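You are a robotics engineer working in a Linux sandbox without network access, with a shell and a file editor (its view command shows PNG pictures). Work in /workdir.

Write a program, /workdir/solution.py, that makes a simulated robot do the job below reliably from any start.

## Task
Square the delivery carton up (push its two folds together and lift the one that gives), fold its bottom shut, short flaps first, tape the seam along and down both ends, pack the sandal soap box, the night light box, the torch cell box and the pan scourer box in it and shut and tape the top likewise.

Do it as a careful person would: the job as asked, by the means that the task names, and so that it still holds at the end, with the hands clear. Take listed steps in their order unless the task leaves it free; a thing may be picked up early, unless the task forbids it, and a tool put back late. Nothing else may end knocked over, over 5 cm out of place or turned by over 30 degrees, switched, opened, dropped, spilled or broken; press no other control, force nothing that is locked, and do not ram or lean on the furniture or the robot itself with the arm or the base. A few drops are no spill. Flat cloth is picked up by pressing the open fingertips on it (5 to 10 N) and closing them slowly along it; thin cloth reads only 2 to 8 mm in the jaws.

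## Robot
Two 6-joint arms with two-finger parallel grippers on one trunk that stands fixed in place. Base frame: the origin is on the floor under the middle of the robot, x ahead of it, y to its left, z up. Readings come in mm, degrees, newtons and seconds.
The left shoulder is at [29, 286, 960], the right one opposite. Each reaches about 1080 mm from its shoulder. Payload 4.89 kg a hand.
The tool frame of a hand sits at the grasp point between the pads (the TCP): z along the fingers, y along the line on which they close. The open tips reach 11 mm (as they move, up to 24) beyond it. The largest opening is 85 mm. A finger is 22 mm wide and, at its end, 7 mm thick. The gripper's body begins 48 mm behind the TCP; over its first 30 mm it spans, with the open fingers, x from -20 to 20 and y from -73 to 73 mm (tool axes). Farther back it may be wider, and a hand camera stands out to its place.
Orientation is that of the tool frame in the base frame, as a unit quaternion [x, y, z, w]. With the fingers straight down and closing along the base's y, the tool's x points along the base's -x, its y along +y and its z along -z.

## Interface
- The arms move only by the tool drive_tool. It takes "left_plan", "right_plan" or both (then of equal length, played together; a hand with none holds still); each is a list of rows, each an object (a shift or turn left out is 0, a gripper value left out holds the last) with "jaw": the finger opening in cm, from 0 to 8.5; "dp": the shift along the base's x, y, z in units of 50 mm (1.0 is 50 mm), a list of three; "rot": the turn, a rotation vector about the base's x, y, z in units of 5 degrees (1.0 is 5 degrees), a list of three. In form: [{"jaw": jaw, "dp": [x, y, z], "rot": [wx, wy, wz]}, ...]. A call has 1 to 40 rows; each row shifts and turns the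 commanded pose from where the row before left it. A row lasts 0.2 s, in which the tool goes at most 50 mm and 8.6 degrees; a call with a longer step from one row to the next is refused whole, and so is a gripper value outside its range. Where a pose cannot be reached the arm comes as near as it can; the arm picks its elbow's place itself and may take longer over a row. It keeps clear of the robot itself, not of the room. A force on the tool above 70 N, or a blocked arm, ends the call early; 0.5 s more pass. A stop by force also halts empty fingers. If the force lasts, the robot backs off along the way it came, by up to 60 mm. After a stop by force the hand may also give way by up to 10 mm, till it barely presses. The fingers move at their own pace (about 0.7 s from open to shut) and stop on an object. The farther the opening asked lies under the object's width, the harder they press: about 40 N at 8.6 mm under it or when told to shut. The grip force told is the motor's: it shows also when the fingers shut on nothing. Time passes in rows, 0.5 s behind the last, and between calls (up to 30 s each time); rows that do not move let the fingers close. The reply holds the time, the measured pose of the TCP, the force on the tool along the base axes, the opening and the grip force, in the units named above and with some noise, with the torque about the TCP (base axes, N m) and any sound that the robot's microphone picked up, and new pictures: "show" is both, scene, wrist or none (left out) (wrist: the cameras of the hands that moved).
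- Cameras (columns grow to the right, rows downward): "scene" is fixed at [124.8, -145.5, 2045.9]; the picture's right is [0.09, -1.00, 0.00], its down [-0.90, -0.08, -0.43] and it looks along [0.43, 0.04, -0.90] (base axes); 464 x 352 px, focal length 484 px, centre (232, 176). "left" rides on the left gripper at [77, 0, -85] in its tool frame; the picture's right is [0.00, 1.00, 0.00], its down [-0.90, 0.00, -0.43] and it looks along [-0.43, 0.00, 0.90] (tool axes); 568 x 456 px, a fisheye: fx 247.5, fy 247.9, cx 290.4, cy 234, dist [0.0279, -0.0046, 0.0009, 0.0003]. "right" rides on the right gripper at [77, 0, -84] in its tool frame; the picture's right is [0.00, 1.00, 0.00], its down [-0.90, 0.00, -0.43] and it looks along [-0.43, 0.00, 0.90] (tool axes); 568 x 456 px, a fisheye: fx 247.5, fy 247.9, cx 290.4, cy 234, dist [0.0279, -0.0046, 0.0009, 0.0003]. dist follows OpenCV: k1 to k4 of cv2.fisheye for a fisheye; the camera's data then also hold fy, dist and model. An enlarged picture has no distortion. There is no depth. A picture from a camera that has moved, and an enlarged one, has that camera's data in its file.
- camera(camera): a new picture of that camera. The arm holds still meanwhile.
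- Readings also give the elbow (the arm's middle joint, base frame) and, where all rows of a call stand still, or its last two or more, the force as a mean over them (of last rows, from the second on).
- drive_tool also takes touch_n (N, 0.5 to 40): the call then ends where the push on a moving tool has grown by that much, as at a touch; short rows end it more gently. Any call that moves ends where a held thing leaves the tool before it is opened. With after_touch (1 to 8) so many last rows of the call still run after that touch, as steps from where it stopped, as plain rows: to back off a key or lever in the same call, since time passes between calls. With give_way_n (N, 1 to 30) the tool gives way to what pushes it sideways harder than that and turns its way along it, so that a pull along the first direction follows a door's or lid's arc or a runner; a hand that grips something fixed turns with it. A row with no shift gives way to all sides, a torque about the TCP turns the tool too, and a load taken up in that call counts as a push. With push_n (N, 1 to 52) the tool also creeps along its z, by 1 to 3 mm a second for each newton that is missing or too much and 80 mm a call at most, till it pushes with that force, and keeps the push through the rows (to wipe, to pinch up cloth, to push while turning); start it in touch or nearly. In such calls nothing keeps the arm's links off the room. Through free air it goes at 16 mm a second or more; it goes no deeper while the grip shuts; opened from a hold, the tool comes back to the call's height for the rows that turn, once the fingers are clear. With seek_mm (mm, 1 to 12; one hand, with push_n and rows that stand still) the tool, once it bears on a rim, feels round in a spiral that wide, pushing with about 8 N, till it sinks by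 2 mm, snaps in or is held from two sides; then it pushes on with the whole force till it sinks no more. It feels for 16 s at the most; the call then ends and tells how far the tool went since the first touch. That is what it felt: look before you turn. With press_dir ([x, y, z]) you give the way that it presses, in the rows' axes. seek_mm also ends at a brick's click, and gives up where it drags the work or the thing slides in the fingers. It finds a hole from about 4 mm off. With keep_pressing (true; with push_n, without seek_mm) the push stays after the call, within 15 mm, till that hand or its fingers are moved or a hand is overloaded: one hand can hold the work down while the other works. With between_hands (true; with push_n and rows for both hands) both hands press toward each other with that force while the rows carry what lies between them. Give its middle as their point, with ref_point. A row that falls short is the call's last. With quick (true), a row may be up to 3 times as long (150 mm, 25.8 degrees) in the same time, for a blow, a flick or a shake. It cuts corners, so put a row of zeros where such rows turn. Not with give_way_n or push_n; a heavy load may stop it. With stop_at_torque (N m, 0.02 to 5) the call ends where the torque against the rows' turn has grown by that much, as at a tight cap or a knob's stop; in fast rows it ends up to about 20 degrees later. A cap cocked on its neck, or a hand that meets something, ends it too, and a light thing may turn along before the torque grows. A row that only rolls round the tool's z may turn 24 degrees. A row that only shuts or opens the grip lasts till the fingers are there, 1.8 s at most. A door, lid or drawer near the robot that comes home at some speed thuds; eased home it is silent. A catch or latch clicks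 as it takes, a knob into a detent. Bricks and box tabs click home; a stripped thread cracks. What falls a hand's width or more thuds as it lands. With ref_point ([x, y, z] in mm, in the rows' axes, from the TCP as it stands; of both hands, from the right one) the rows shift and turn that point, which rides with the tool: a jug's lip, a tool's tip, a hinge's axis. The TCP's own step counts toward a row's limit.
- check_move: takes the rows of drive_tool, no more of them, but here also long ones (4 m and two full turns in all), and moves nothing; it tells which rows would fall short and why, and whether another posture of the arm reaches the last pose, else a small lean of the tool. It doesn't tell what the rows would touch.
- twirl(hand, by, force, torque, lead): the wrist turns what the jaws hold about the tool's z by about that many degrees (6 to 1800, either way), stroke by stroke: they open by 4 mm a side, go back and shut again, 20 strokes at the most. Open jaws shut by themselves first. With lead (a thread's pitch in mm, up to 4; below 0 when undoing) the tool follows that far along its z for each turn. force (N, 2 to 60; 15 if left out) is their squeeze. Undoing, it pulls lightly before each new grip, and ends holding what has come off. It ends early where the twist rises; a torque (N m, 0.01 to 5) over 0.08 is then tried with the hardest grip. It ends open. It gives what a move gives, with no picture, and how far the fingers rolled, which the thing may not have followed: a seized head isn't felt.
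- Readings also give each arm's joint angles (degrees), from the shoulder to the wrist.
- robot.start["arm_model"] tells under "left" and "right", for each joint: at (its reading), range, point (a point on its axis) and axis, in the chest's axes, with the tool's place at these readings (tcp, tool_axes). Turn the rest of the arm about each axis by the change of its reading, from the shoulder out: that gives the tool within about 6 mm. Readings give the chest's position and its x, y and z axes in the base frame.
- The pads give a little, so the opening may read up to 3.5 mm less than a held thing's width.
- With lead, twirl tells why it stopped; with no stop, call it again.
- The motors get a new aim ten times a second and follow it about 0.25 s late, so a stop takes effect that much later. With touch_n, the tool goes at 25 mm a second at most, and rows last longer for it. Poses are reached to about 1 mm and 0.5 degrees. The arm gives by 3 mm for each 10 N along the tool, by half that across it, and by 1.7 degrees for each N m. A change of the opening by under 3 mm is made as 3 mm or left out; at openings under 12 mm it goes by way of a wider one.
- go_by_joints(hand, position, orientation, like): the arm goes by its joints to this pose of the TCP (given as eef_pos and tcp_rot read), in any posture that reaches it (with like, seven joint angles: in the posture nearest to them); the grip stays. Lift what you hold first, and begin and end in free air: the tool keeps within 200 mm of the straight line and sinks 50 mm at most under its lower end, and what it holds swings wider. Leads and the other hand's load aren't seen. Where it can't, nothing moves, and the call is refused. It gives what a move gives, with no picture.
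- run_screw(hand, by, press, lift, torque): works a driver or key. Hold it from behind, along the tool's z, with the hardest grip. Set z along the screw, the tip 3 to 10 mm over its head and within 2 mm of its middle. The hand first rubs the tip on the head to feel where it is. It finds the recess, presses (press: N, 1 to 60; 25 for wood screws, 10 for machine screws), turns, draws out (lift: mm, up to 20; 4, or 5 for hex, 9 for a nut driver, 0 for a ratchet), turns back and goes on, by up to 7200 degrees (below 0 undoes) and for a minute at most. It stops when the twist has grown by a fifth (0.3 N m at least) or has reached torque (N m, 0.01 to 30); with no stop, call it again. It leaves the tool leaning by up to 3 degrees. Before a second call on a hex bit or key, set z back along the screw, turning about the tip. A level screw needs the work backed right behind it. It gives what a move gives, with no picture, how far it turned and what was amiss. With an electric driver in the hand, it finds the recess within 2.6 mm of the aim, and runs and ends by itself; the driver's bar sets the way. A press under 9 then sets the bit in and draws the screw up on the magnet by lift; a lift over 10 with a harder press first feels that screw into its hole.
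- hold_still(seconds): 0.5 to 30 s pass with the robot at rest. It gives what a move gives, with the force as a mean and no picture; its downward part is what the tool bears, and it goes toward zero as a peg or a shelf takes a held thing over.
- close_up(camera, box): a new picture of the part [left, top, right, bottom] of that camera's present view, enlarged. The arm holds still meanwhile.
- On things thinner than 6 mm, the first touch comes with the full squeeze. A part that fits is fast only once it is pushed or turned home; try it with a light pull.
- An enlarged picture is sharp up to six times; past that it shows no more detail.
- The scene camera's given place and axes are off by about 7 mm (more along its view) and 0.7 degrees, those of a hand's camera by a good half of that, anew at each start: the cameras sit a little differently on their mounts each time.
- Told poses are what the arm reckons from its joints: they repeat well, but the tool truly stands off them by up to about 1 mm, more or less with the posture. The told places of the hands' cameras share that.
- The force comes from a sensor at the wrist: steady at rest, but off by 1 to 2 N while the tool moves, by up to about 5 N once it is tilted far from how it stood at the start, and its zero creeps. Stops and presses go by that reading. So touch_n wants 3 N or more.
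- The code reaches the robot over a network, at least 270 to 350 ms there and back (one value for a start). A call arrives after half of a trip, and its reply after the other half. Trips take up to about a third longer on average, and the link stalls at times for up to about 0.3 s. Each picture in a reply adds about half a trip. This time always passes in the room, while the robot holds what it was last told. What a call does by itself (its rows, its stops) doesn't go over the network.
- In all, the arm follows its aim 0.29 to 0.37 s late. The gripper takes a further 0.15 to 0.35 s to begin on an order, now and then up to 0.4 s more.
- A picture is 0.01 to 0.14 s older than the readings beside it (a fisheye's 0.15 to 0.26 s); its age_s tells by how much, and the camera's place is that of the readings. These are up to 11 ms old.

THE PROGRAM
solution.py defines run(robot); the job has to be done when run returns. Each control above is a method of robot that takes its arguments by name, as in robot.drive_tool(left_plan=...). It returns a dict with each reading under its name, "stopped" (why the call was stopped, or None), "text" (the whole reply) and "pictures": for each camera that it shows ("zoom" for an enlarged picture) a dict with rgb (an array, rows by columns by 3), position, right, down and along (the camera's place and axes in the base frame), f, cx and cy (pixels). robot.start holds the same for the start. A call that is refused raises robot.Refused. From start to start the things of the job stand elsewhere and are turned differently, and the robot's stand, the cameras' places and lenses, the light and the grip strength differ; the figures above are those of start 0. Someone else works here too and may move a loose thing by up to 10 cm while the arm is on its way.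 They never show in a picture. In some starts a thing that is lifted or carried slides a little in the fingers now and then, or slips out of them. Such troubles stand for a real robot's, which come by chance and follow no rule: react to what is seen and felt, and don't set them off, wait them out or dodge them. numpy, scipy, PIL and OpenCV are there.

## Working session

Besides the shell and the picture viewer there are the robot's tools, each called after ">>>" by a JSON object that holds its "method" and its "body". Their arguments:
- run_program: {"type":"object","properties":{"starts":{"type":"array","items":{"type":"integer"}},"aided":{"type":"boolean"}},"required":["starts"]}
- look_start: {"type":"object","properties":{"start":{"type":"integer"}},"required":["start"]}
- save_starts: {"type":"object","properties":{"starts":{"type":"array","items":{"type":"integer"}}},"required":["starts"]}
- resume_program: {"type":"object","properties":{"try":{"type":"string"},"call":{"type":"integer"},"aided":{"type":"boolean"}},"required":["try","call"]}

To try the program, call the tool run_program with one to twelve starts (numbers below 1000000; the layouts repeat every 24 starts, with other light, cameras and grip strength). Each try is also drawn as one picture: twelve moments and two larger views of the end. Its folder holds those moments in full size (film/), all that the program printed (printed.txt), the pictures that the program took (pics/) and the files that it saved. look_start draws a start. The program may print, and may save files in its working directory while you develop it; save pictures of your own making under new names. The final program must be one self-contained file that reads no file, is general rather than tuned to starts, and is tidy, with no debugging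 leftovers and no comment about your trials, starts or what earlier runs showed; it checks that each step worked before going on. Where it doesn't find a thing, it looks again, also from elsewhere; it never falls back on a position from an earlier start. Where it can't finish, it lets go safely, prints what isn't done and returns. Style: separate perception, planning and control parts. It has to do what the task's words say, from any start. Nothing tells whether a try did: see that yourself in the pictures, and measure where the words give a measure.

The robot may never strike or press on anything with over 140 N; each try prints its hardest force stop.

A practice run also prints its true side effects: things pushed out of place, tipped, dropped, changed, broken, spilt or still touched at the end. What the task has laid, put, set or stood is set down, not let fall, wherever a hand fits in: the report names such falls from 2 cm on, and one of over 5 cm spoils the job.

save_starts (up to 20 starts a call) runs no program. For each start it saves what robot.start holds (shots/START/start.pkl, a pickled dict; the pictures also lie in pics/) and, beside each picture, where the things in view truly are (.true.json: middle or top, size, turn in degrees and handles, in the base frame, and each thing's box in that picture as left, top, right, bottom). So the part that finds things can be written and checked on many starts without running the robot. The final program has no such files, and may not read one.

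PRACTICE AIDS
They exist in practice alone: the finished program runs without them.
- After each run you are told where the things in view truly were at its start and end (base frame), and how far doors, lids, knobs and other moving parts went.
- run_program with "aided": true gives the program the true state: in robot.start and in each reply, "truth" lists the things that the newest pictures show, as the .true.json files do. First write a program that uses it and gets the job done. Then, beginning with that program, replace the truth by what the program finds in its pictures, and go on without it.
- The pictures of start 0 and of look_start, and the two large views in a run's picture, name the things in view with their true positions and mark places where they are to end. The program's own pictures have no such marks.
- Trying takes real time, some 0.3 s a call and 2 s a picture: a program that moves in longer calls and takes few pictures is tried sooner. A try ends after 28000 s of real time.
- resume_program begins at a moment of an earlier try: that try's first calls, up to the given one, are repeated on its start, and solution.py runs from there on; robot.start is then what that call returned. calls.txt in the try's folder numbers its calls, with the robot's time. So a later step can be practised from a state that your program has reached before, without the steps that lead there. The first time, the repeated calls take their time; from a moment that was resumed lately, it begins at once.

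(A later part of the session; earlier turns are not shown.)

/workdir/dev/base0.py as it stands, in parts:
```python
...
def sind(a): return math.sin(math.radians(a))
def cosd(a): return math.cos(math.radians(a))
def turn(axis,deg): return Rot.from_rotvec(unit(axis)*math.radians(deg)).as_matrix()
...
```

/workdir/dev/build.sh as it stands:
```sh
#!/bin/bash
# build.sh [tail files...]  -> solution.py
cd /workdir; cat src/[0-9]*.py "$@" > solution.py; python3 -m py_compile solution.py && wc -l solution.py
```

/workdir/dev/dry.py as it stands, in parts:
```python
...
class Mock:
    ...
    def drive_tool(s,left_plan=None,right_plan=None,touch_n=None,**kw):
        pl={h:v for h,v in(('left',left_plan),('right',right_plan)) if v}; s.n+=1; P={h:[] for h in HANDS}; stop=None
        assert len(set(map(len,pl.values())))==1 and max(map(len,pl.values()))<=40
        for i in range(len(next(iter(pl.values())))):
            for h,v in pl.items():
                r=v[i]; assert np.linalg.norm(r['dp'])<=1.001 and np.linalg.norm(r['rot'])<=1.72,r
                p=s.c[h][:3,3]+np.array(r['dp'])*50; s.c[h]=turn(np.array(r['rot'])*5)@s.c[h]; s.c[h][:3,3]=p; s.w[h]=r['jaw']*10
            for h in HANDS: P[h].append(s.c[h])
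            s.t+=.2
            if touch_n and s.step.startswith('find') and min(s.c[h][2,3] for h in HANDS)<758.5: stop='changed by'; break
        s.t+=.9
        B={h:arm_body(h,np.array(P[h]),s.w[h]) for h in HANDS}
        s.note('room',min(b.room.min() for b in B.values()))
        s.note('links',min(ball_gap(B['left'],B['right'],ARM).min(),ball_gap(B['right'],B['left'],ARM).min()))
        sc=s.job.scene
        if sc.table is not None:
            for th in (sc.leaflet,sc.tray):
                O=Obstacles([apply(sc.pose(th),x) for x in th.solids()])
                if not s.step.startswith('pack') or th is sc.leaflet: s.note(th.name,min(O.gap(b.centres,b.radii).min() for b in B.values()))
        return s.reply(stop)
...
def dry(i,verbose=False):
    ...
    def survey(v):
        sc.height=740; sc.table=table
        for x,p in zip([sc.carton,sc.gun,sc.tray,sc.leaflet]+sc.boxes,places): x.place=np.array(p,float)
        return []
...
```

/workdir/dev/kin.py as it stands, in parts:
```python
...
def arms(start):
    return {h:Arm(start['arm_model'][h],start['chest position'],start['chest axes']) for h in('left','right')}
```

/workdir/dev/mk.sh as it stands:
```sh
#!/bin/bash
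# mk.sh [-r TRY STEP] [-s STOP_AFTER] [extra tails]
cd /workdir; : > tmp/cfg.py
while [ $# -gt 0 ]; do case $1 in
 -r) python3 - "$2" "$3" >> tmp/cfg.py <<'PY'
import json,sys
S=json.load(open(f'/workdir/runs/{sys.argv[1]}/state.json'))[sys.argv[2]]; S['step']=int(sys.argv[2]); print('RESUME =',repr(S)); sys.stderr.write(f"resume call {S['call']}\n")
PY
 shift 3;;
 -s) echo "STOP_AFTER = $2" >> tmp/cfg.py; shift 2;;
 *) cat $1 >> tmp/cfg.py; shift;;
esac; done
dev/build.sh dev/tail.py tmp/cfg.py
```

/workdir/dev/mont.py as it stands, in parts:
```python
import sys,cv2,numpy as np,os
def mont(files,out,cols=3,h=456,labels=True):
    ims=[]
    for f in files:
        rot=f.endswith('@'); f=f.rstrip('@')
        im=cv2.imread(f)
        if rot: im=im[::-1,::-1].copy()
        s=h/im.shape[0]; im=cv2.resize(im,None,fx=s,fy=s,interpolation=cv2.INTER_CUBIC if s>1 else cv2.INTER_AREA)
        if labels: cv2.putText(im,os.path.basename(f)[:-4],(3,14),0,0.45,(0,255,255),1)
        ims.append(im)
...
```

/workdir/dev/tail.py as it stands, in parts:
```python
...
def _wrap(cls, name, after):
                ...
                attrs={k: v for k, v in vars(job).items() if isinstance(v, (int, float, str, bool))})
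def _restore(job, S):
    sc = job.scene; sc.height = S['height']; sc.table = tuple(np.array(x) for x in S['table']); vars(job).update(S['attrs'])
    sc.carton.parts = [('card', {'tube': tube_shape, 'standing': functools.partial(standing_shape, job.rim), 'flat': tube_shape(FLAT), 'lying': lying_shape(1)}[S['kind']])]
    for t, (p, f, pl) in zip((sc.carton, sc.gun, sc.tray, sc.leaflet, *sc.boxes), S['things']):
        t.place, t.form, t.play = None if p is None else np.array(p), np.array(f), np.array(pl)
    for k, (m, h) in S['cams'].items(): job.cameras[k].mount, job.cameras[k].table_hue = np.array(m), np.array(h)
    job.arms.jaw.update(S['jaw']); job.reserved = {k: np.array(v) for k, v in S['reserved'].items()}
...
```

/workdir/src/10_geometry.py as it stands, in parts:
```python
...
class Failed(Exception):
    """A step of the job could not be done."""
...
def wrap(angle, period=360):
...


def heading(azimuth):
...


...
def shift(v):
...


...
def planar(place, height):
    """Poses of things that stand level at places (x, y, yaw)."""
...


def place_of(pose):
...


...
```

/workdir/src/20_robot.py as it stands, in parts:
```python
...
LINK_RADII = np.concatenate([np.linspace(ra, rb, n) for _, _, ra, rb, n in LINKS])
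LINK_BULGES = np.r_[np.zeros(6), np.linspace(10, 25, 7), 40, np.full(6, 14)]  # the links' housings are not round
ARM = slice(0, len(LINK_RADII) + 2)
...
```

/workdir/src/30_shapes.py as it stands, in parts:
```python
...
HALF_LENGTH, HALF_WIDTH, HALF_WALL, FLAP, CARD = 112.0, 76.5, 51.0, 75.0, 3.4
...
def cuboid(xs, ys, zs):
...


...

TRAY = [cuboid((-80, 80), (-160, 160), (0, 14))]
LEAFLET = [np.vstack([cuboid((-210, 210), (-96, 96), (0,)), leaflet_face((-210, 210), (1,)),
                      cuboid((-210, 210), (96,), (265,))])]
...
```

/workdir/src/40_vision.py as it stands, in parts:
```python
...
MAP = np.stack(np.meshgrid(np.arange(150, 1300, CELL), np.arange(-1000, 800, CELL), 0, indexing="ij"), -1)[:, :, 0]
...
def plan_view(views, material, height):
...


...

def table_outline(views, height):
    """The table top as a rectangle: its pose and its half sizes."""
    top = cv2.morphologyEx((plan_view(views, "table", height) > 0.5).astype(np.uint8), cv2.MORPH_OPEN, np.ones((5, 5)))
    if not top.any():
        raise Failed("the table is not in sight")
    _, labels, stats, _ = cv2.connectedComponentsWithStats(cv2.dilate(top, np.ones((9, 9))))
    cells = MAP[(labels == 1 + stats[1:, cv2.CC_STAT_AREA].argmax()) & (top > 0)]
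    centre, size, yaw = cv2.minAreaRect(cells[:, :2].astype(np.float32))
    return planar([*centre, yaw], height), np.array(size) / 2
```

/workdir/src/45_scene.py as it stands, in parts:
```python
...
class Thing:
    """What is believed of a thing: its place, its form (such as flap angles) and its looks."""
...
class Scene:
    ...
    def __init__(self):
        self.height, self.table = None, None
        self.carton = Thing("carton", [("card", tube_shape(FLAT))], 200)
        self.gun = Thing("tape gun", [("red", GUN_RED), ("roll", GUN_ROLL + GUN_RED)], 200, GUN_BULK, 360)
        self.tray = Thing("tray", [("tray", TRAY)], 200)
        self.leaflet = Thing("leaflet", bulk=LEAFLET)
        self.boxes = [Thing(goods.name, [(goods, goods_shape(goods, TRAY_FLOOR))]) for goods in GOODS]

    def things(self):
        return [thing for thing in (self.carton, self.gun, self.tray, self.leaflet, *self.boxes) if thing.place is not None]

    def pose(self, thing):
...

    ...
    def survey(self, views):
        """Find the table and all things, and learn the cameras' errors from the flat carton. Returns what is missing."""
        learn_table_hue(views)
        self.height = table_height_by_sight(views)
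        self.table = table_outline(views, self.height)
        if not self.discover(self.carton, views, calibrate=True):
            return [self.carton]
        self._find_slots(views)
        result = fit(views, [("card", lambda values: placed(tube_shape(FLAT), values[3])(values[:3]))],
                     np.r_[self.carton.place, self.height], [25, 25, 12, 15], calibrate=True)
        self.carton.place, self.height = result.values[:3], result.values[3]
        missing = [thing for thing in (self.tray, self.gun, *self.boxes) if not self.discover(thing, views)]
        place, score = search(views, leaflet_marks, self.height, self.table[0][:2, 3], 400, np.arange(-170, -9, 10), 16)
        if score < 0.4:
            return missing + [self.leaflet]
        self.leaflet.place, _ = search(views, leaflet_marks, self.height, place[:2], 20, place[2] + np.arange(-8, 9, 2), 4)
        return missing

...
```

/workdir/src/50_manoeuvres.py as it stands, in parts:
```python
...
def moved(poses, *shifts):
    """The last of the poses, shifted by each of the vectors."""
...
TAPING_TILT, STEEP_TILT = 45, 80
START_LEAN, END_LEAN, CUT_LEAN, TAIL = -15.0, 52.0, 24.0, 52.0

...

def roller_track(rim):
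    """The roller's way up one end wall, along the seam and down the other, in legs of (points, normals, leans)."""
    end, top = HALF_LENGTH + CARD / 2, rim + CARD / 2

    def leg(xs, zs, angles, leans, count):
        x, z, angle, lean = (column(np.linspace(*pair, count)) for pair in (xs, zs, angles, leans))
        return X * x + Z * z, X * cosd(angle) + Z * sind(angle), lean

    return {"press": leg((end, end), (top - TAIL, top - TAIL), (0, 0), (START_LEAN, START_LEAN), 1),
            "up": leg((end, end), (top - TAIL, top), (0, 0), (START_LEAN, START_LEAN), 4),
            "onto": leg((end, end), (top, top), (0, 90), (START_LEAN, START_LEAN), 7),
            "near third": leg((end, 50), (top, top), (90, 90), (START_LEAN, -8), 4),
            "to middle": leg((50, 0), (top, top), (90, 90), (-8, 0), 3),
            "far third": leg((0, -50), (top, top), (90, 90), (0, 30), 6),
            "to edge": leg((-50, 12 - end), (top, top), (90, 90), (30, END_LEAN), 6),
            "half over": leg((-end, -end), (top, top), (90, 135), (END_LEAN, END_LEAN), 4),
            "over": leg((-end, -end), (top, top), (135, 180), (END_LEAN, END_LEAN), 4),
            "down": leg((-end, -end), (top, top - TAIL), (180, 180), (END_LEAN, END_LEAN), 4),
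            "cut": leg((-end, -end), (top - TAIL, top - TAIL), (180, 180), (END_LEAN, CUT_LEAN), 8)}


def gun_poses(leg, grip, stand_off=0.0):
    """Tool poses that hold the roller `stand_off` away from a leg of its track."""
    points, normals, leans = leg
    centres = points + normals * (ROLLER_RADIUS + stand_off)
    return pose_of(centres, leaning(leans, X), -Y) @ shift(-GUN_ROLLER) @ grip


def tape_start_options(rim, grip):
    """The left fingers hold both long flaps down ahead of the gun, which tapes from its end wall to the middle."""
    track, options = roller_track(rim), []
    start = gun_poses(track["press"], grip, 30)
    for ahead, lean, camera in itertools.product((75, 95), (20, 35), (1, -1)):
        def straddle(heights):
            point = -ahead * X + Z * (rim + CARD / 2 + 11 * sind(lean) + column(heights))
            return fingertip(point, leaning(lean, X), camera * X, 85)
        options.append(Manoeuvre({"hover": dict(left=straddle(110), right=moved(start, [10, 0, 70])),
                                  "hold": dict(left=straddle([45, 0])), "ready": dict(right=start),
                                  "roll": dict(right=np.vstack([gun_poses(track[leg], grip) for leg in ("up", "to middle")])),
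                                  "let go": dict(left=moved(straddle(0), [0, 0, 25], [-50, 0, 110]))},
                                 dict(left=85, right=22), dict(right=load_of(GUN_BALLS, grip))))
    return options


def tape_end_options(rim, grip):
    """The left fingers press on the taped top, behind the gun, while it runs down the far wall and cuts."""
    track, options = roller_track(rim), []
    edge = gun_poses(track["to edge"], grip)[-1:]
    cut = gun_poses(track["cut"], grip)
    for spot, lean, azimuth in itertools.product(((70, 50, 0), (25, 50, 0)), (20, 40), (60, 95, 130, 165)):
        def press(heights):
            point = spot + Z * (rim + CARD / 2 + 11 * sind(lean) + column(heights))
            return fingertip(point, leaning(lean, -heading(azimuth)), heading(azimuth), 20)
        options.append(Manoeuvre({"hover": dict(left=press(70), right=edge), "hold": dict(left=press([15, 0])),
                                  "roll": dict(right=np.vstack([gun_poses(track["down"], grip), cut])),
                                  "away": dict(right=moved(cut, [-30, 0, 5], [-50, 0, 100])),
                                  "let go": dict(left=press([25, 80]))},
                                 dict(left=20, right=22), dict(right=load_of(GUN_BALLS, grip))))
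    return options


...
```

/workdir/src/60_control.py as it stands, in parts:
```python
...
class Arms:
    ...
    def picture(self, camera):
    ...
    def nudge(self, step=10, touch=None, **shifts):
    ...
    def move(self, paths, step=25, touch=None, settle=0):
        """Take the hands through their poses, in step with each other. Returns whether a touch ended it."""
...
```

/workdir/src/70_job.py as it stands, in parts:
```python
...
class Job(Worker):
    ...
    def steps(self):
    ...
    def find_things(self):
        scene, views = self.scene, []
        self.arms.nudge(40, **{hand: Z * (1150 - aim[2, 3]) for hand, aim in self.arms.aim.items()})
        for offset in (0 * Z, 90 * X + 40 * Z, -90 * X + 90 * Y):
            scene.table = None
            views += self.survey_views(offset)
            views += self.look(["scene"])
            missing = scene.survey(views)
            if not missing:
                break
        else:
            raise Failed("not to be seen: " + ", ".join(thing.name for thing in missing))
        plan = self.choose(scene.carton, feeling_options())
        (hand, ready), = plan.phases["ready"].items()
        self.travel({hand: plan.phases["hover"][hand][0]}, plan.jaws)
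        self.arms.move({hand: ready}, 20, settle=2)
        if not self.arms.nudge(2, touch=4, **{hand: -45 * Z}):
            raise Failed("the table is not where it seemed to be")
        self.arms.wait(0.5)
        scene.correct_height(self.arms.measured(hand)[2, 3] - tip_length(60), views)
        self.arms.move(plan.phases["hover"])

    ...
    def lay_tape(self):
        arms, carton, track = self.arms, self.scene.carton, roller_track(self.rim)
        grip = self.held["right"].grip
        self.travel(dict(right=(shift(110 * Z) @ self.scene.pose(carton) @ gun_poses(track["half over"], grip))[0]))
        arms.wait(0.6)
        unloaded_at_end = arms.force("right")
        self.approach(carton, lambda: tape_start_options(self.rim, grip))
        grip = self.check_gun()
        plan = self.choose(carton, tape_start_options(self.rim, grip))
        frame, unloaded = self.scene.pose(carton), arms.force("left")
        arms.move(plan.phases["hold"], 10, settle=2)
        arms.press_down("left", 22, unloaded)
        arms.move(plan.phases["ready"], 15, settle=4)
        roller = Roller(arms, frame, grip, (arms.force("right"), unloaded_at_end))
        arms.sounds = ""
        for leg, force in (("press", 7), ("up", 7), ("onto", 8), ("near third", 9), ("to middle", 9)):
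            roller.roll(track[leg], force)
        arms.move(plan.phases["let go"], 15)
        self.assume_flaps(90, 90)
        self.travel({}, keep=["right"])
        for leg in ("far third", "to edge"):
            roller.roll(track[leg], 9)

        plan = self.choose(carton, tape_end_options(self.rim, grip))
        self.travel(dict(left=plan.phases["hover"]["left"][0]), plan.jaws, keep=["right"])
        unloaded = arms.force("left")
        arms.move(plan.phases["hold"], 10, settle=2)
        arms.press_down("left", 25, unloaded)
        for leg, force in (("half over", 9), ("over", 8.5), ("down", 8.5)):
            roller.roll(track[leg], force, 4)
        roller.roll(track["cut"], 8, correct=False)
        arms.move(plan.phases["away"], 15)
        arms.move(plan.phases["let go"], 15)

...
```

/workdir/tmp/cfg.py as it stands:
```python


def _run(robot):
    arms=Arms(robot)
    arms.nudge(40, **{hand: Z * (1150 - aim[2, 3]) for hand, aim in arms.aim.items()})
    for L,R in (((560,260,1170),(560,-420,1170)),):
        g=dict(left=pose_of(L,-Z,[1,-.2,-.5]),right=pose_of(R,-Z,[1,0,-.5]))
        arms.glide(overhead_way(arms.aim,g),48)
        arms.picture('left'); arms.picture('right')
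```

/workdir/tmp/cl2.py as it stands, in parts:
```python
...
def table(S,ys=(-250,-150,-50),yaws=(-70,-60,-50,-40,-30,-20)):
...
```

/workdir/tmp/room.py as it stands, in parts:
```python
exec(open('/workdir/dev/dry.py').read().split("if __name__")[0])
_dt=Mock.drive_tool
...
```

View /workdir/tmp/m.png

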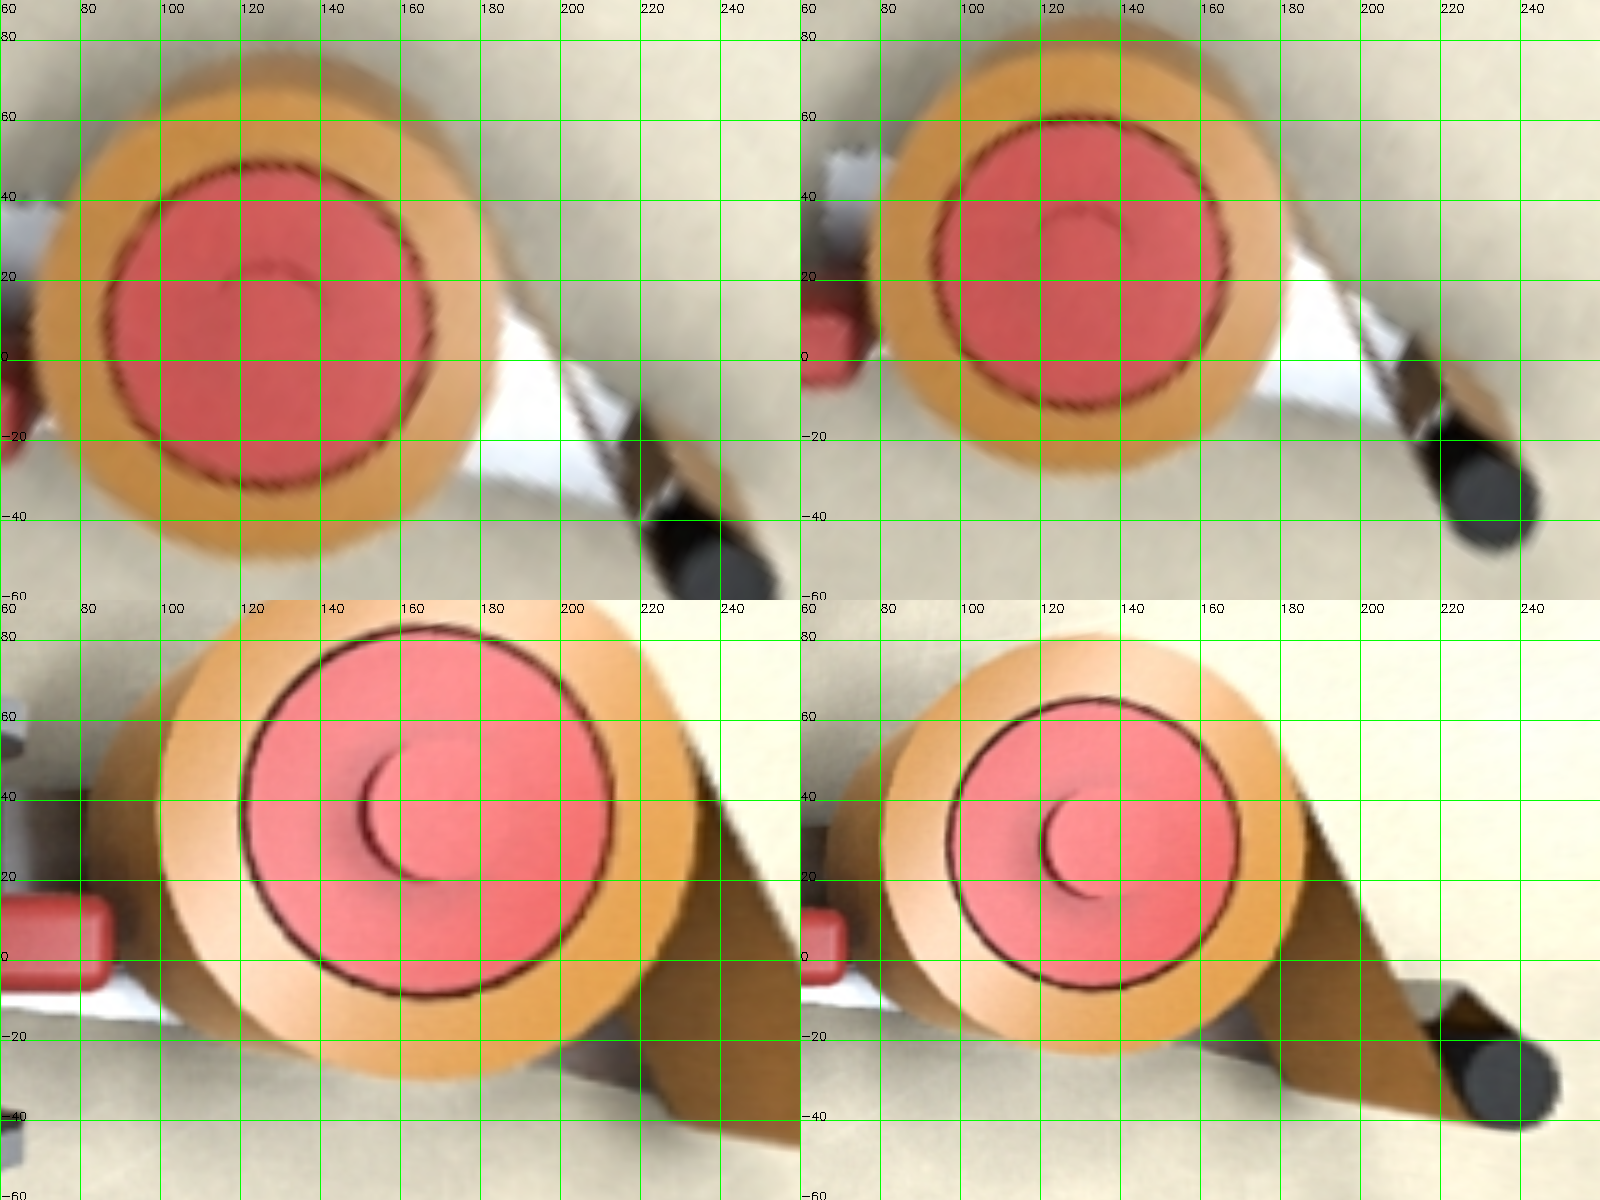

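```bash
cd /workdir && cat > dev/ed.py <<'E'
def sub(f, a, b, n=1):
    import glob
    p=glob.glob(f'/workdir/src/{f}*')[0] if f[0].isdigit() else f; s=open(p).read()
    assert s.count(a)>=1 and (n==0 or s.count(a)==n), (f, s.count(a), a[:70])
    open(p,'w').write(s.replace(a,b))
def between(f, a, b, new):
    import glob
    p=glob.glob(f'/workdir/src/{f}*')[0] if f[0].isdigit() else f; s=open(p).read()
    assert s.count(a)==1,(f,s.count(a),a[:70]); i=s.index(a); j=len(s) if b is None else s.index(b,i+1)
    open(p,'w').write(s[:i]+new+s[j:])
E
python3 - <<'E'
exec(open('/workdir/dev/ed.py').read())
sub('20','LINK_BULGES = np.r_[np.zeros(6), np.linspace(10, 25, 7), 40, np.full(6, 14)]','LINK_BULGES = np.r_[np.zeros(6), np.linspace(10, 25, 7), 40, np.full(6, 14), 22]')
sub('30','TRAY = [cuboid','''# The wall behind the table and the shelf on it, from the middle of the table's back edge.
TABLE_DEPTH = 700.0
WALL_AND_SHELF = [cuboid((10, 300), (-1500, 1500), (-700, 1500)), cuboid((-220, 300), (-750, 750), (640, 1500))]
TRAY = [cuboid''')
between('40','def table_outline(views, height):',None,'''def table_outline(views, height):
    """The table top as a rectangle: its pose, with x away from the robot, and its half sizes."""
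    top = cv2.morphologyEx((plan_view(views, "table", height) > 0.5).astype(np.uint8), cv2.MORPH_OPEN, np.ones((5, 5)))
    if not top.any():
        raise Failed("the table is not in sight")
    _, labels, stats, _ = cv2.connectedComponentsWithStats(cv2.dilate(top, np.ones((9, 9))))
    cells = MAP[(labels == 1 + stats[1:, cv2.CC_STAT_AREA].argmax()) & (top > 0)]
    yaw = wrap(cv2.minAreaRect(cells[:, :2].astype(np.float32))[2], 90)
    if np.ptp(cells @ heading(yaw)) > np.ptp(cells @ heading(yaw + 90)):
        yaw = wrap(yaw + 90, 180)
    axes = heading(np.array([yaw, yaw + 90]))
    low, high = (cells @ axes.T).min(0), (cells @ axes.T).max(0)
    return planar((low + high) / 2 @ axes + yaw * Z, height), (high - low) / 2


''')
sub('45','''        self.leaflet = Thing("leaflet", bulk=LEAFLET)
''','''        self.leaflet = Thing("leaflet", bulk=LEAFLET)
        self.wall = Thing("wall", bulk=WALL_AND_SHELF)
''')
sub('45','''        return [thing for thing in (self.carton, self.gun, self.tray, self.leaflet, *self.boxes) if thing.place is not None]''','''        things = (self.carton, self.gun, self.tray, self.leaflet, self.wall, *self.boxes)
        return [thing for thing in things if thing.place is not None]

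    def set_table(self, pose, half):
        self.table = pose, half
        self.wall.place = place_of(pose @ shift(min(half[0], TABLE_DEPTH - half[0]) * X))''')
sub('45','self.table = table_outline(views, self.height)','self.set_table(*table_outline(views, self.height))')
sub('70','''        self.arms.nudge(40, **{hand: Z * (1150 - aim[2, 3]) for hand, aim in self.arms.aim.items()})
''','''        drawn_in = {hand: X * min(0, 560 - aim[0, 3]) for hand, aim in self.arms.aim.items()}  # from under the shelf
        self.arms.move({hand: moved(aim[None], drawn_in[hand], drawn_in[hand] + Z * (1150 - aim[2, 3]))
                        for hand, aim in self.arms.aim.items()}, 30)
''')
sub('70','for offset in (0 * Z, 90 * X + 40 * Z, -90 * X + 90 * Y):','for offset in (0 * Z, -80 * Y + 60 * Z, -90 * X + 90 * Y):')
sub('50','START_LEAN, END_LEAN, CUT_LEAN, TAIL = -15.0, 52.0, 24.0, 52.0','START_LEAN, END_LEAN, CUT_LEAN, TAIL = 4.0, 52.0, 24.0, 52.0')
between('50','def roller_track(rim):','def gun_poses(','''def roller_track(rim):
    """The roller's way up one end wall, along the seam and down the other, in legs of (points, normals, leans).

    The long flaps end short of the walls, so each edge is a pair of steps. The roller climbs them only when it trails.
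    """
    end, flap_end, top = HALF_LENGTH + CARD / 2, HALF_LENGTH - 5.3, rim + CARD / 2
    stations = {  # x, z, the normal's angle and the gun's lean
        "press": [(end, top - TAIL, 0, START_LEAN)],
        "up": [(end, top - 12, 0, 12)],
        "onto": [(end, top - 5, 0, 14), (end, top - 5, 45, 14), (flap_end, top, 35, 14), (flap_end, top, 90, 14), (90, top, 90, 14)],
        "near third": [(35, top, 90, 5)],
        "middle third": [(-35, top, 90, 25)],
        "far third": [(-90, top, 90, END_LEAN)],
        "over": [(-flap_end, top, 90, END_LEAN), (-flap_end, top, 145, END_LEAN), (-end, top - 5, 135, END_LEAN),
                 (-end, top - 5, 180, END_LEAN), (-end, top - 14, 180, END_LEAN)],
        "half down": [(-end, top - 30, 180, END_LEAN)],
        "down": [(-end, top - TAIL, 180, END_LEAN)],
        "cut": [(-end, top - TAIL, 180, CUT_LEAN)]}
    track, last = {}, stations["press"][0]
    for name, goals in stations.items():
        rows = []
        for goal in goals:
            rows.append(np.linspace(last, goal, 2 + int(np.max(abs(np.subtract(goal, last)) / [20, 20, 15, 4])))[1:])
            last = goal
        x, z, angle, lean = np.vstack(rows).T[..., None]
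        track[name] = X * x + Z * z, X * cosd(angle) + Z * sind(angle), lean
    return track


''')
sub('50','for leg in ("up", "to middle")]','for leg in ("press", "onto", "near third")]')
sub('50','edge = gun_poses(track["to edge"], grip)[-1:]','edge = gun_poses(track["far third"], grip)[-1:]')
sub('50','which tapes from its end wall to the middle."""','which tapes up its end wall and a third of the seam."""')
sub('70','(("press", 7), ("up", 7), ("onto", 8), ("near third", 9), ("to middle", 9))','(("press", 7), ("up", 7), ("onto", 8), ("near third", 9))')
sub('70','for leg in ("far third", "to edge"):','for leg in ("middle third", "far third"):')
sub('70','(("half over", 9), ("over", 8.5), ("down", 8.5))','(("over", 8.5), ("half down", 8.5), ("down", 8.5))')
sub('70','''shift(110 * Z) @ self.scene.pose(carton) @ gun_poses(track["half over"], grip))[0]''','''shift(90 * Z) @ self.scene.pose(carton) @ gun_poses(track["over"], grip))[0]''')
sub('dev/tail.py',"sc.table = tuple(np.array(x) for x in S['table']);","sc.set_table(*_table(*map(np.array, S['table'])));")
sub('dev/tail.py',"def _restore(job, S):","""def _table(P, half):
    return (P, half) if half[0] < half[1] else (P @ turn(-90 * Z), half[::-1])
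def _restore(job, S):""")
sub('dev/dry.py',"sc.table=table","sc.set_table(*(table if table[1][0]<table[1][1] else (table[0]@turn(-90*Z),table[1][::-1])))")
sub('dev/dry.py',"(sc.leaflet,sc.tray)","(sc.leaflet,sc.tray,sc.wall)")
sub('dev/dry.py',"or th is sc.leaflet","or th is not sc.tray")
E
cat > dev/once.py <<'E'


def _run(robot):
    job = Job(robot)
    for name, step in job.steps(): step()
E
cat > dev/tapepics.py <<'E'
_wrap(Roller, 'roll', lambda s, r, *a: s.arms.picture('right'))
E
dev/mk.sh -r 031_start1 6 -s 6 dev/once.py dev/tapepics.py
```

```text
2064 solution.pyresume call 68
```

>>> {"method": "resume_program", "body": {"try": "runs/031_start1", "call": 68, "aided": true}}

```text
start 1: the program ran to its end; ended at 387 s after 59 calls; force stops 0; side effects: delivery box back bottom is still touched; tape gun is still touched; picture: runs/033_start1/film.png
truly, at the start (base frame, mm): delivery carton middle [514.0, -161.0, 742.0], turned -90.0 degrees; sandal soap box middle [696.0, 161.0, 760.0], turned 111.0 degrees; delivery carton inside top [469.0, -161.0, 818.0], turned -90.0 degrees; night light box middle [624.0, 129.0, 762.0], turned 106.0 degrees; torch cell box middle [547.0, 112.0, 758.0], turned 110.0 degrees; pan scourer box middle [476.0, 80.0, 763.0], turned 105.0 degrees; picking tray middle [586.0, 121.0, 747.0], turned 108.0 degrees; delivery carton back top flap middle [602.0, -311.0, 751.0], turned to 0.0 degrees (shut 90.0, open 0.0); carton leaflet middle [856.0, -277.0, 873.0], turned -94.0 degrees; delivery carton back wall middle [514.0, -311.0, 751.0], turned to 178.0 degrees (shut 90.0, open 0.0); delivery carton front top flap middle [603.0, -161.0, 742.0], turned to 0.0 degrees (shut 90.0, open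 0.0); delivery carton left top flap middle [599.0, -126.0, 748.0], turned to 0.0 degrees (shut 90.0, open 0.0); delivery carton back bottom flap middle [425.0, -311.0, 751.0], turned to 0.0 degrees (shut 90.0, open 0.0); delivery carton left wall middle [514.0, -126.0, 748.0], turned to 2.0 degrees (shut 90.0, open 0.0); red tape gun middle [490.0, -603.0, 769.0], turned 25.0 degrees; delivery carton front bottom flap middle [425.0, -161.0, 742.0], turned to 0.0 degrees (shut 90.0, open 0.0)
truly, at the end (base frame, mm): delivery carton middle [514.0, -220.0, 866.0], turned -41.0 degrees; sandal soap box middle [696.0, 161.0, 760.0], turned 111.0 degrees; delivery carton inside top [564.0, -162.0, 911.0], turned -41.0 degrees; night light box middle [624.0, 129.0, 762.0], turned 106.0 degrees; torch cell box middle [547.0, 112.0, 758.0], turned 110.0 degrees; pan scourer box middle [476.0, 80.0, 763.0], turned 105.0 degrees; delivery carton right bottom flap middle [617.0, -209.0, 909.0], turned to 96.8 degrees (shut 90.0, open 0.0); delivery carton back bottom flap middle [585.0, -128.0, 917.0], turned to 90.4 degrees (shut 90.0, open 0.0); red tape gun middle [432.0, -49.0, 1023.0], turned -48.0 degrees; delivery carton back wall middle [610.0, -99.0, 866.0], turned to 87.7 degrees (shut 90.0, open 0.0); delivery carton right wall middle [647.0, -232.0, 866.0], turned to 92.3 degrees (shut 90.0, open 0.0); delivery carton front bottom flap middle [539.0, -191.0, 917.0], turned to 90.5 degrees (shut 90.0, open 0.0); delivery carton left bottom flap middle [507.0, -110.0, 912.0], turned to 91.6 degrees (shut 90.0, open 0.0); delivery carton right top flap middle [647.0, -233.0, 781.0], turned to -0.0 degrees (shut 90.0, open 0.0); delivery carton left wall middle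 [477.0, -86.0, 866.0], turned to 92.3 degrees (shut 90.0, open 0.0); delivery carton front top flap middle [514.0, -220.0, 778.0], turned to 0.4 degrees (shut 90.0, open 0.0)
truly, parts that move: delivery carton back top flap turns from 90 (shut) to 0 (open) degrees: 0 at the start, 0 to 0.8 on the way, 0.5 at the end; delivery carton back wall turns from 90 (shut) to 0 (open) degrees: 178 at the start, 87.6 to 178 on the way, 87.7 at the end; delivery carton front top flap turns from 90 (shut) to 0 (open) degrees: 0 at the start, 0 to 0.4 on the way, 0.4 at the end; delivery carton left top flap turns from 90 (shut) to 0 (open) degrees: 0 at the start, 0 to 0 on the way, -0 at the end; delivery carton back bottom flap turns from 90 (shut) to 0 (open) degrees: 0 at the start, 0 to 90.4 on the way, 90.4 at the end; delivery carton left wall turns from 90 (shut) to 0 (open) degrees: 2 at the start, 2 to 92.4 on the way, 92.3 at the end; delivery carton front bottom flap turns from 90 (shut) to 0 (open) degrees: 0 at the start, 0 to 90.5 on the way, 90.5 at the end; delivery carton left bottom flap turns from 90 (shut) to 0 (open) degrees: -0 at the start, -0 to 145.5 on the way, 91.6 at the end
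CRASH ^^^^^^^^^^^^^^^^^^
  File "solution.py", line 2002, in new
    r = old(self, *a, **k); after(self, r, *a); return r
  File "solution.py", line 1448, in roll
    raise Failed("the roller does not meet the carton where it should")
<run_path>.Failed: the roller does not meet the carton where it should
```

```bash
cd /workdir && grep -v 'cam ' runs/033_start1/log.txt | sed -n '/lay_tape/,/Traceback/p' | cut -c1-150; python3 dev/mont.py 4 400 $(ls runs/033_start1/pics/*_right.png | tail -7) $(ls runs/033_start1/film/*.png | tail -1)
```

```text
  78 t272 lay_tape:1856 r0 L[ 430.2  330.  1180.3] F[ 0.1  0.2 -0.5] w85/0 R[ 381.9   -7.4 1166.4] F[ 0.4  0.9 -3.6] w22/31 
  79 t279 travel:1501 r28 L[ 504.  -108.3 1042.2] F[ 0.2  0.3 -0.6] w85/0 R[ 704.5 -283.7 1131.4] F[-1.  -0.5 -3.2] w22/31 
    locate carton [ 560.9 -157.6  -40.8   90.    90.    51.3   53. ] share 0.77 moved 3.8 spread [0.4 0.4 0.2 4.  4.  1.4 0.8] TRUE [ 514. -220.  866.
    confirm True [ 560.9 -157.6  -40.8] [90.  90.  51.3 53. ]
    gun in hand (array([ 0.4,  0.2, -0.7]), array([-0. , -0.7,  0.2]))
      handle seen [ 701.9 -282.1 1173.3] true [704.0, -279.0, 1171.0]
  83 t285 lay_tape:1862 r14 L[ 501.2 -106.7  937.5] F[ 0.9 -0.7  9.8] w87/4 
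  84 t287 lay_tape:1863 r4 L[ 501.8 -106.9  934.4] F[ 1.2 -1.5 11. ] w87/5 
  85 t288 lay_tape:1863 r4 L[ 501.6 -107.   932.2] F[ 1.1 -1.7 11.4] w88/5 
  86 t290 lay_tape:1863 r4 L[ 501.6 -107.2  930.1] F[ 1.1 -1.7 15. ] w88/6 
  87 t292 lay_tape:1863 r3 L[ 501.8 -107.3  930. ] F[ 1.7 -1.8 17.3] w88/6 
  88 t294 lay_tape:1863 r3 L[ 501.8 -107.3  929.9] F[ 0.7 -0.8 21.1] w88/6 
  89 t296 lay_tape:1864 r9 R[ 693.  -274.  1061.5] F[-1.2  0.2 -3.1] w22/31 
  90 t299 new:2002 r10 R[ 663.9 -249.6 1061.3] F[ 4.2 -3.8 -2.7] w22/31 
      roller at [113.7   0.  126.7] lean 4 want 7 felt 6.7 offset [0. 0. 0.]
  92 t303 new:2002 r12 R[ 643.8 -232.6 1100.9] F[ 3.6 -2.6 -3.8] w22/30 heard: rip, rip 
      roller at [113.7   0.  166.7] lean 12 want 7 felt 5.3 offset [0. 0. 0.]
  93 t305 new:2002 r4 R[ 642.7 -231.2 1101.1] F[ 4.8 -3.8 -4.1] w22/30 
      roller at [113.7   0.  166.7] lean 12 want 7 felt 7.0 offset [-1.9  0.   0. ]
  95 t310 new:2002 r18 R[ 615.5 -207.5 1127.8] F[ 0.3 -1.   7.4] w22/31 heard: rip, rip 
      roller at [ 90.    0.  178.7] lean 14 want 8 felt 10.6 offset [-1.9  0.   0. ]
  96 t312 new:2002 r4 R[ 615.3 -207.6 1127.9] F[ 0.4 -1.   5.8] w22/31 
      roller at [ 90.    0.  178.7] lean 14 want 8 felt 9.0 offset [-1.9  0.   1.1]
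  98 t316 new:2002 r9 R[ 597.1 -192.2 1128. ] F[ 0.3 -1.2 10.5] w22/31 heard: rip 
      roller at [ 35.    0.  178.7] lean 5 want 9 felt 13.6 offset [-1.9  0.   1.1]
  99 t318 new:2002 r4 R[ 596.7 -191.9 1128. ] F[ 0.2 -0.8  7.1] w22/31 
      roller at [ 35.    0.  178.7] lean 5 want 9 felt 10.2 offset [-1.9  0.   2.8]
  100 t319 new:2002 r4 R[ 597.4 -191.5 1128.2] F[ 0.1 -0.7  4.9] w22/31 
      roller at [ 35.    0.  178.7] lean 5 want 9 felt 8.0 offset [-1.9  0.   3.2]
  102 t322 lay_tape:1869 r10 L[ 499.2 -105.1  961.7] F[-0.1  0.3 -0.8] w85/0 stopped in row 4 (left hand): the held thing left the tool; the commanded
  103 t324 lay_tape:1869 r7 L[ 462.8  -73.4 1042.9] F[ 0.5  0.  -0.9] w85/0 
  104 t329 travel:1501 r17 L[ 430.   330.1 1180.1] F[ 0.4 -0.4 -0.4] w85/0 R[ 598.  -191.4 1128.2] F[-1.1 -0.2 -3.8] w22/31 
  105 t335 new:2002 r27 R[ 492.  -101.7 1120.6] F[-1.2 -0.3  4. ] w22/30 heard: rip, rip, rip, rip 
      roller at [-35.    0.  178.7] lean 25 want 9 felt 7.3 offset [-1.9  0.   3.2]
  106 t337 new:2002 r4 R[ 491.7 -101.8 1120.5] F[-0.9  0.3  5.9] w22/31 
      roller at [-35.    0.  178.7] lean 25 want 9 felt 9.2 offset [-1.9  0.   2.3]
  108 t345 new:2002 r31 R[ 388.5  -12.6 1072.7] F[-0.1  0.4  3.1] w22/31 heard: rip, rip, rip 
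      roller at [-90.    0.  178.7] lean 52 want 9 felt 6.7 offset [-1.9  0.   2.3]
  109 t347 new:2002 r4 R[ 389.2  -13.  1071.2] F[-0.4  0.7  5.8] w22/31 heard: rip 
      roller at [-90.    0.  178.7] lean 52 want 9 felt 9.4 offset [-1.9  0.   0.3]
  111 t353 travel:1501 r23 L[ 646.7 -157.5 1015.1] F[ 1.2  1.2 -0.6] w20/0 R[ 389.3  -13.1 1071.1] F[0.  1.3 5.3] w22/31 
  112 t356 lay_tape:1878 r10 L[ 646.7 -157.3  945.5] F[ 0.7  0.4 -0.1] w20/0 
  113 t358 lay_tape:1879 r4 L[ 646.8 -157.3  944.6] F[-0.1  1.   8.5] w20/0 
  114 t360 lay_tape:1879 r4 L[ 646.9 -157.2  944.4] F[-1.1  1.6 18.1] w20/2 
  115 t361 lay_tape:1879 r3 L[ 647.  -157.2  944.3] F[-1.2  1.5 21.6] w20/2 
  116 t366 new:2002 r22 R[ 364.3    4.8 1067.2] F[-12.    9.5  21.6] w22/31 heard: rip 
      roller at [-113.7    0.   164.7] lean 52 want 8.5 felt 15.0 offset [-1.9  0.   0.3]
  117 t368 new:2002 r5 R[ 363.     6.5 1065. ] F[-6.3  5.9 18.3] w22/31 
      roller at [-113.7    0.   164.7] lean 52 want 8.5 felt 8.3 offset [-6.3  0.   0.3]
  119 t371 new:2002 r7 R[ 365.8    5.3 1046.6] F[ 0.6  1.8 11.4] w28/31 
      roller at [-113.7    0.   148.7] lean 52 want 8.5 felt 0.4 offset [-6.3  0.   0.3]
  120 t373 new:2002 r5 R[ 369.5    2.4 1046.1] F[-0.5  1.6 10.9] w28/31 
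      roller at [-113.7    0.   148.7] lean 52 want 8.5 felt 1.1 offset [-1.3  0.   0.3]
  121 t375 new:2002 r5 R[ 372.9   -0.4 1046.3] F[-0.8  2.2 11.3] w28/31 
      roller at [-113.7    0.   148.7] lean 52 want 8.5 felt 1.8 offset [3.6 0.  0.3]
  122 t377 new:2002 r5 R[ 376.7   -3.7 1046.4] F[-0.6  2.  10.4] w28/31 
      roller at [-113.7    0.   148.7] lean 52 want 8.5 felt 1.5 offset [8.2 0.  0.3]
  123 t379 new:2002 r5 R[ 381.    -7.1 1046.3] F[-1.2  1.4 10.7] w28/30 
      roller at [-113.7    0.   148.7] lean 52 want 8.5 felt 1.5 offset [13.   0.   0.3]
  124 t381 new:2002 r5 R[ 383.8   -9.8 1046.1] F[-1.3  2.4 10.2] w28/30 
      roller at [-113.7    0.   148.7] lean 52 want 8.5 felt 2.3 offset [17.7  0.   0.3]
  125 t383 new:2002 r5 R[ 386.9  -13.  1046.3] F[-1.8  1.6 10.6] w28/31 
      roller at [-113.7    0.   148.7] lean 52 want 8.5 felt 2.1 offset [21.9  0.   0.3]
  127 t387 new:2002 r9 R[ 387.9  -12.9 1023.7] F[-0.4  1.8 11.2] w33/30 
      roller at [-113.7    0.   126.7] lean 52 want 8.5 felt 1.2 offset [21.9  0.   0.3]
Traceback (most recent call last):
  File "solution.py", line 1881, in lay_tape
    roller.roll(track[leg], force, 4)
    ~~~~~~~~~~~^^^^^^^^^^^^^^^^^^^^^^
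  File "solution.py", line 2002, in new
    r = old(self, *a, **k); after(self, r, *a); return r
  File "solution.py", line 1448, in roll
    raise Failed("the roller does not meet the carton where it should")
<run_path>.Failed: the roller does not meet the carton where it should
```

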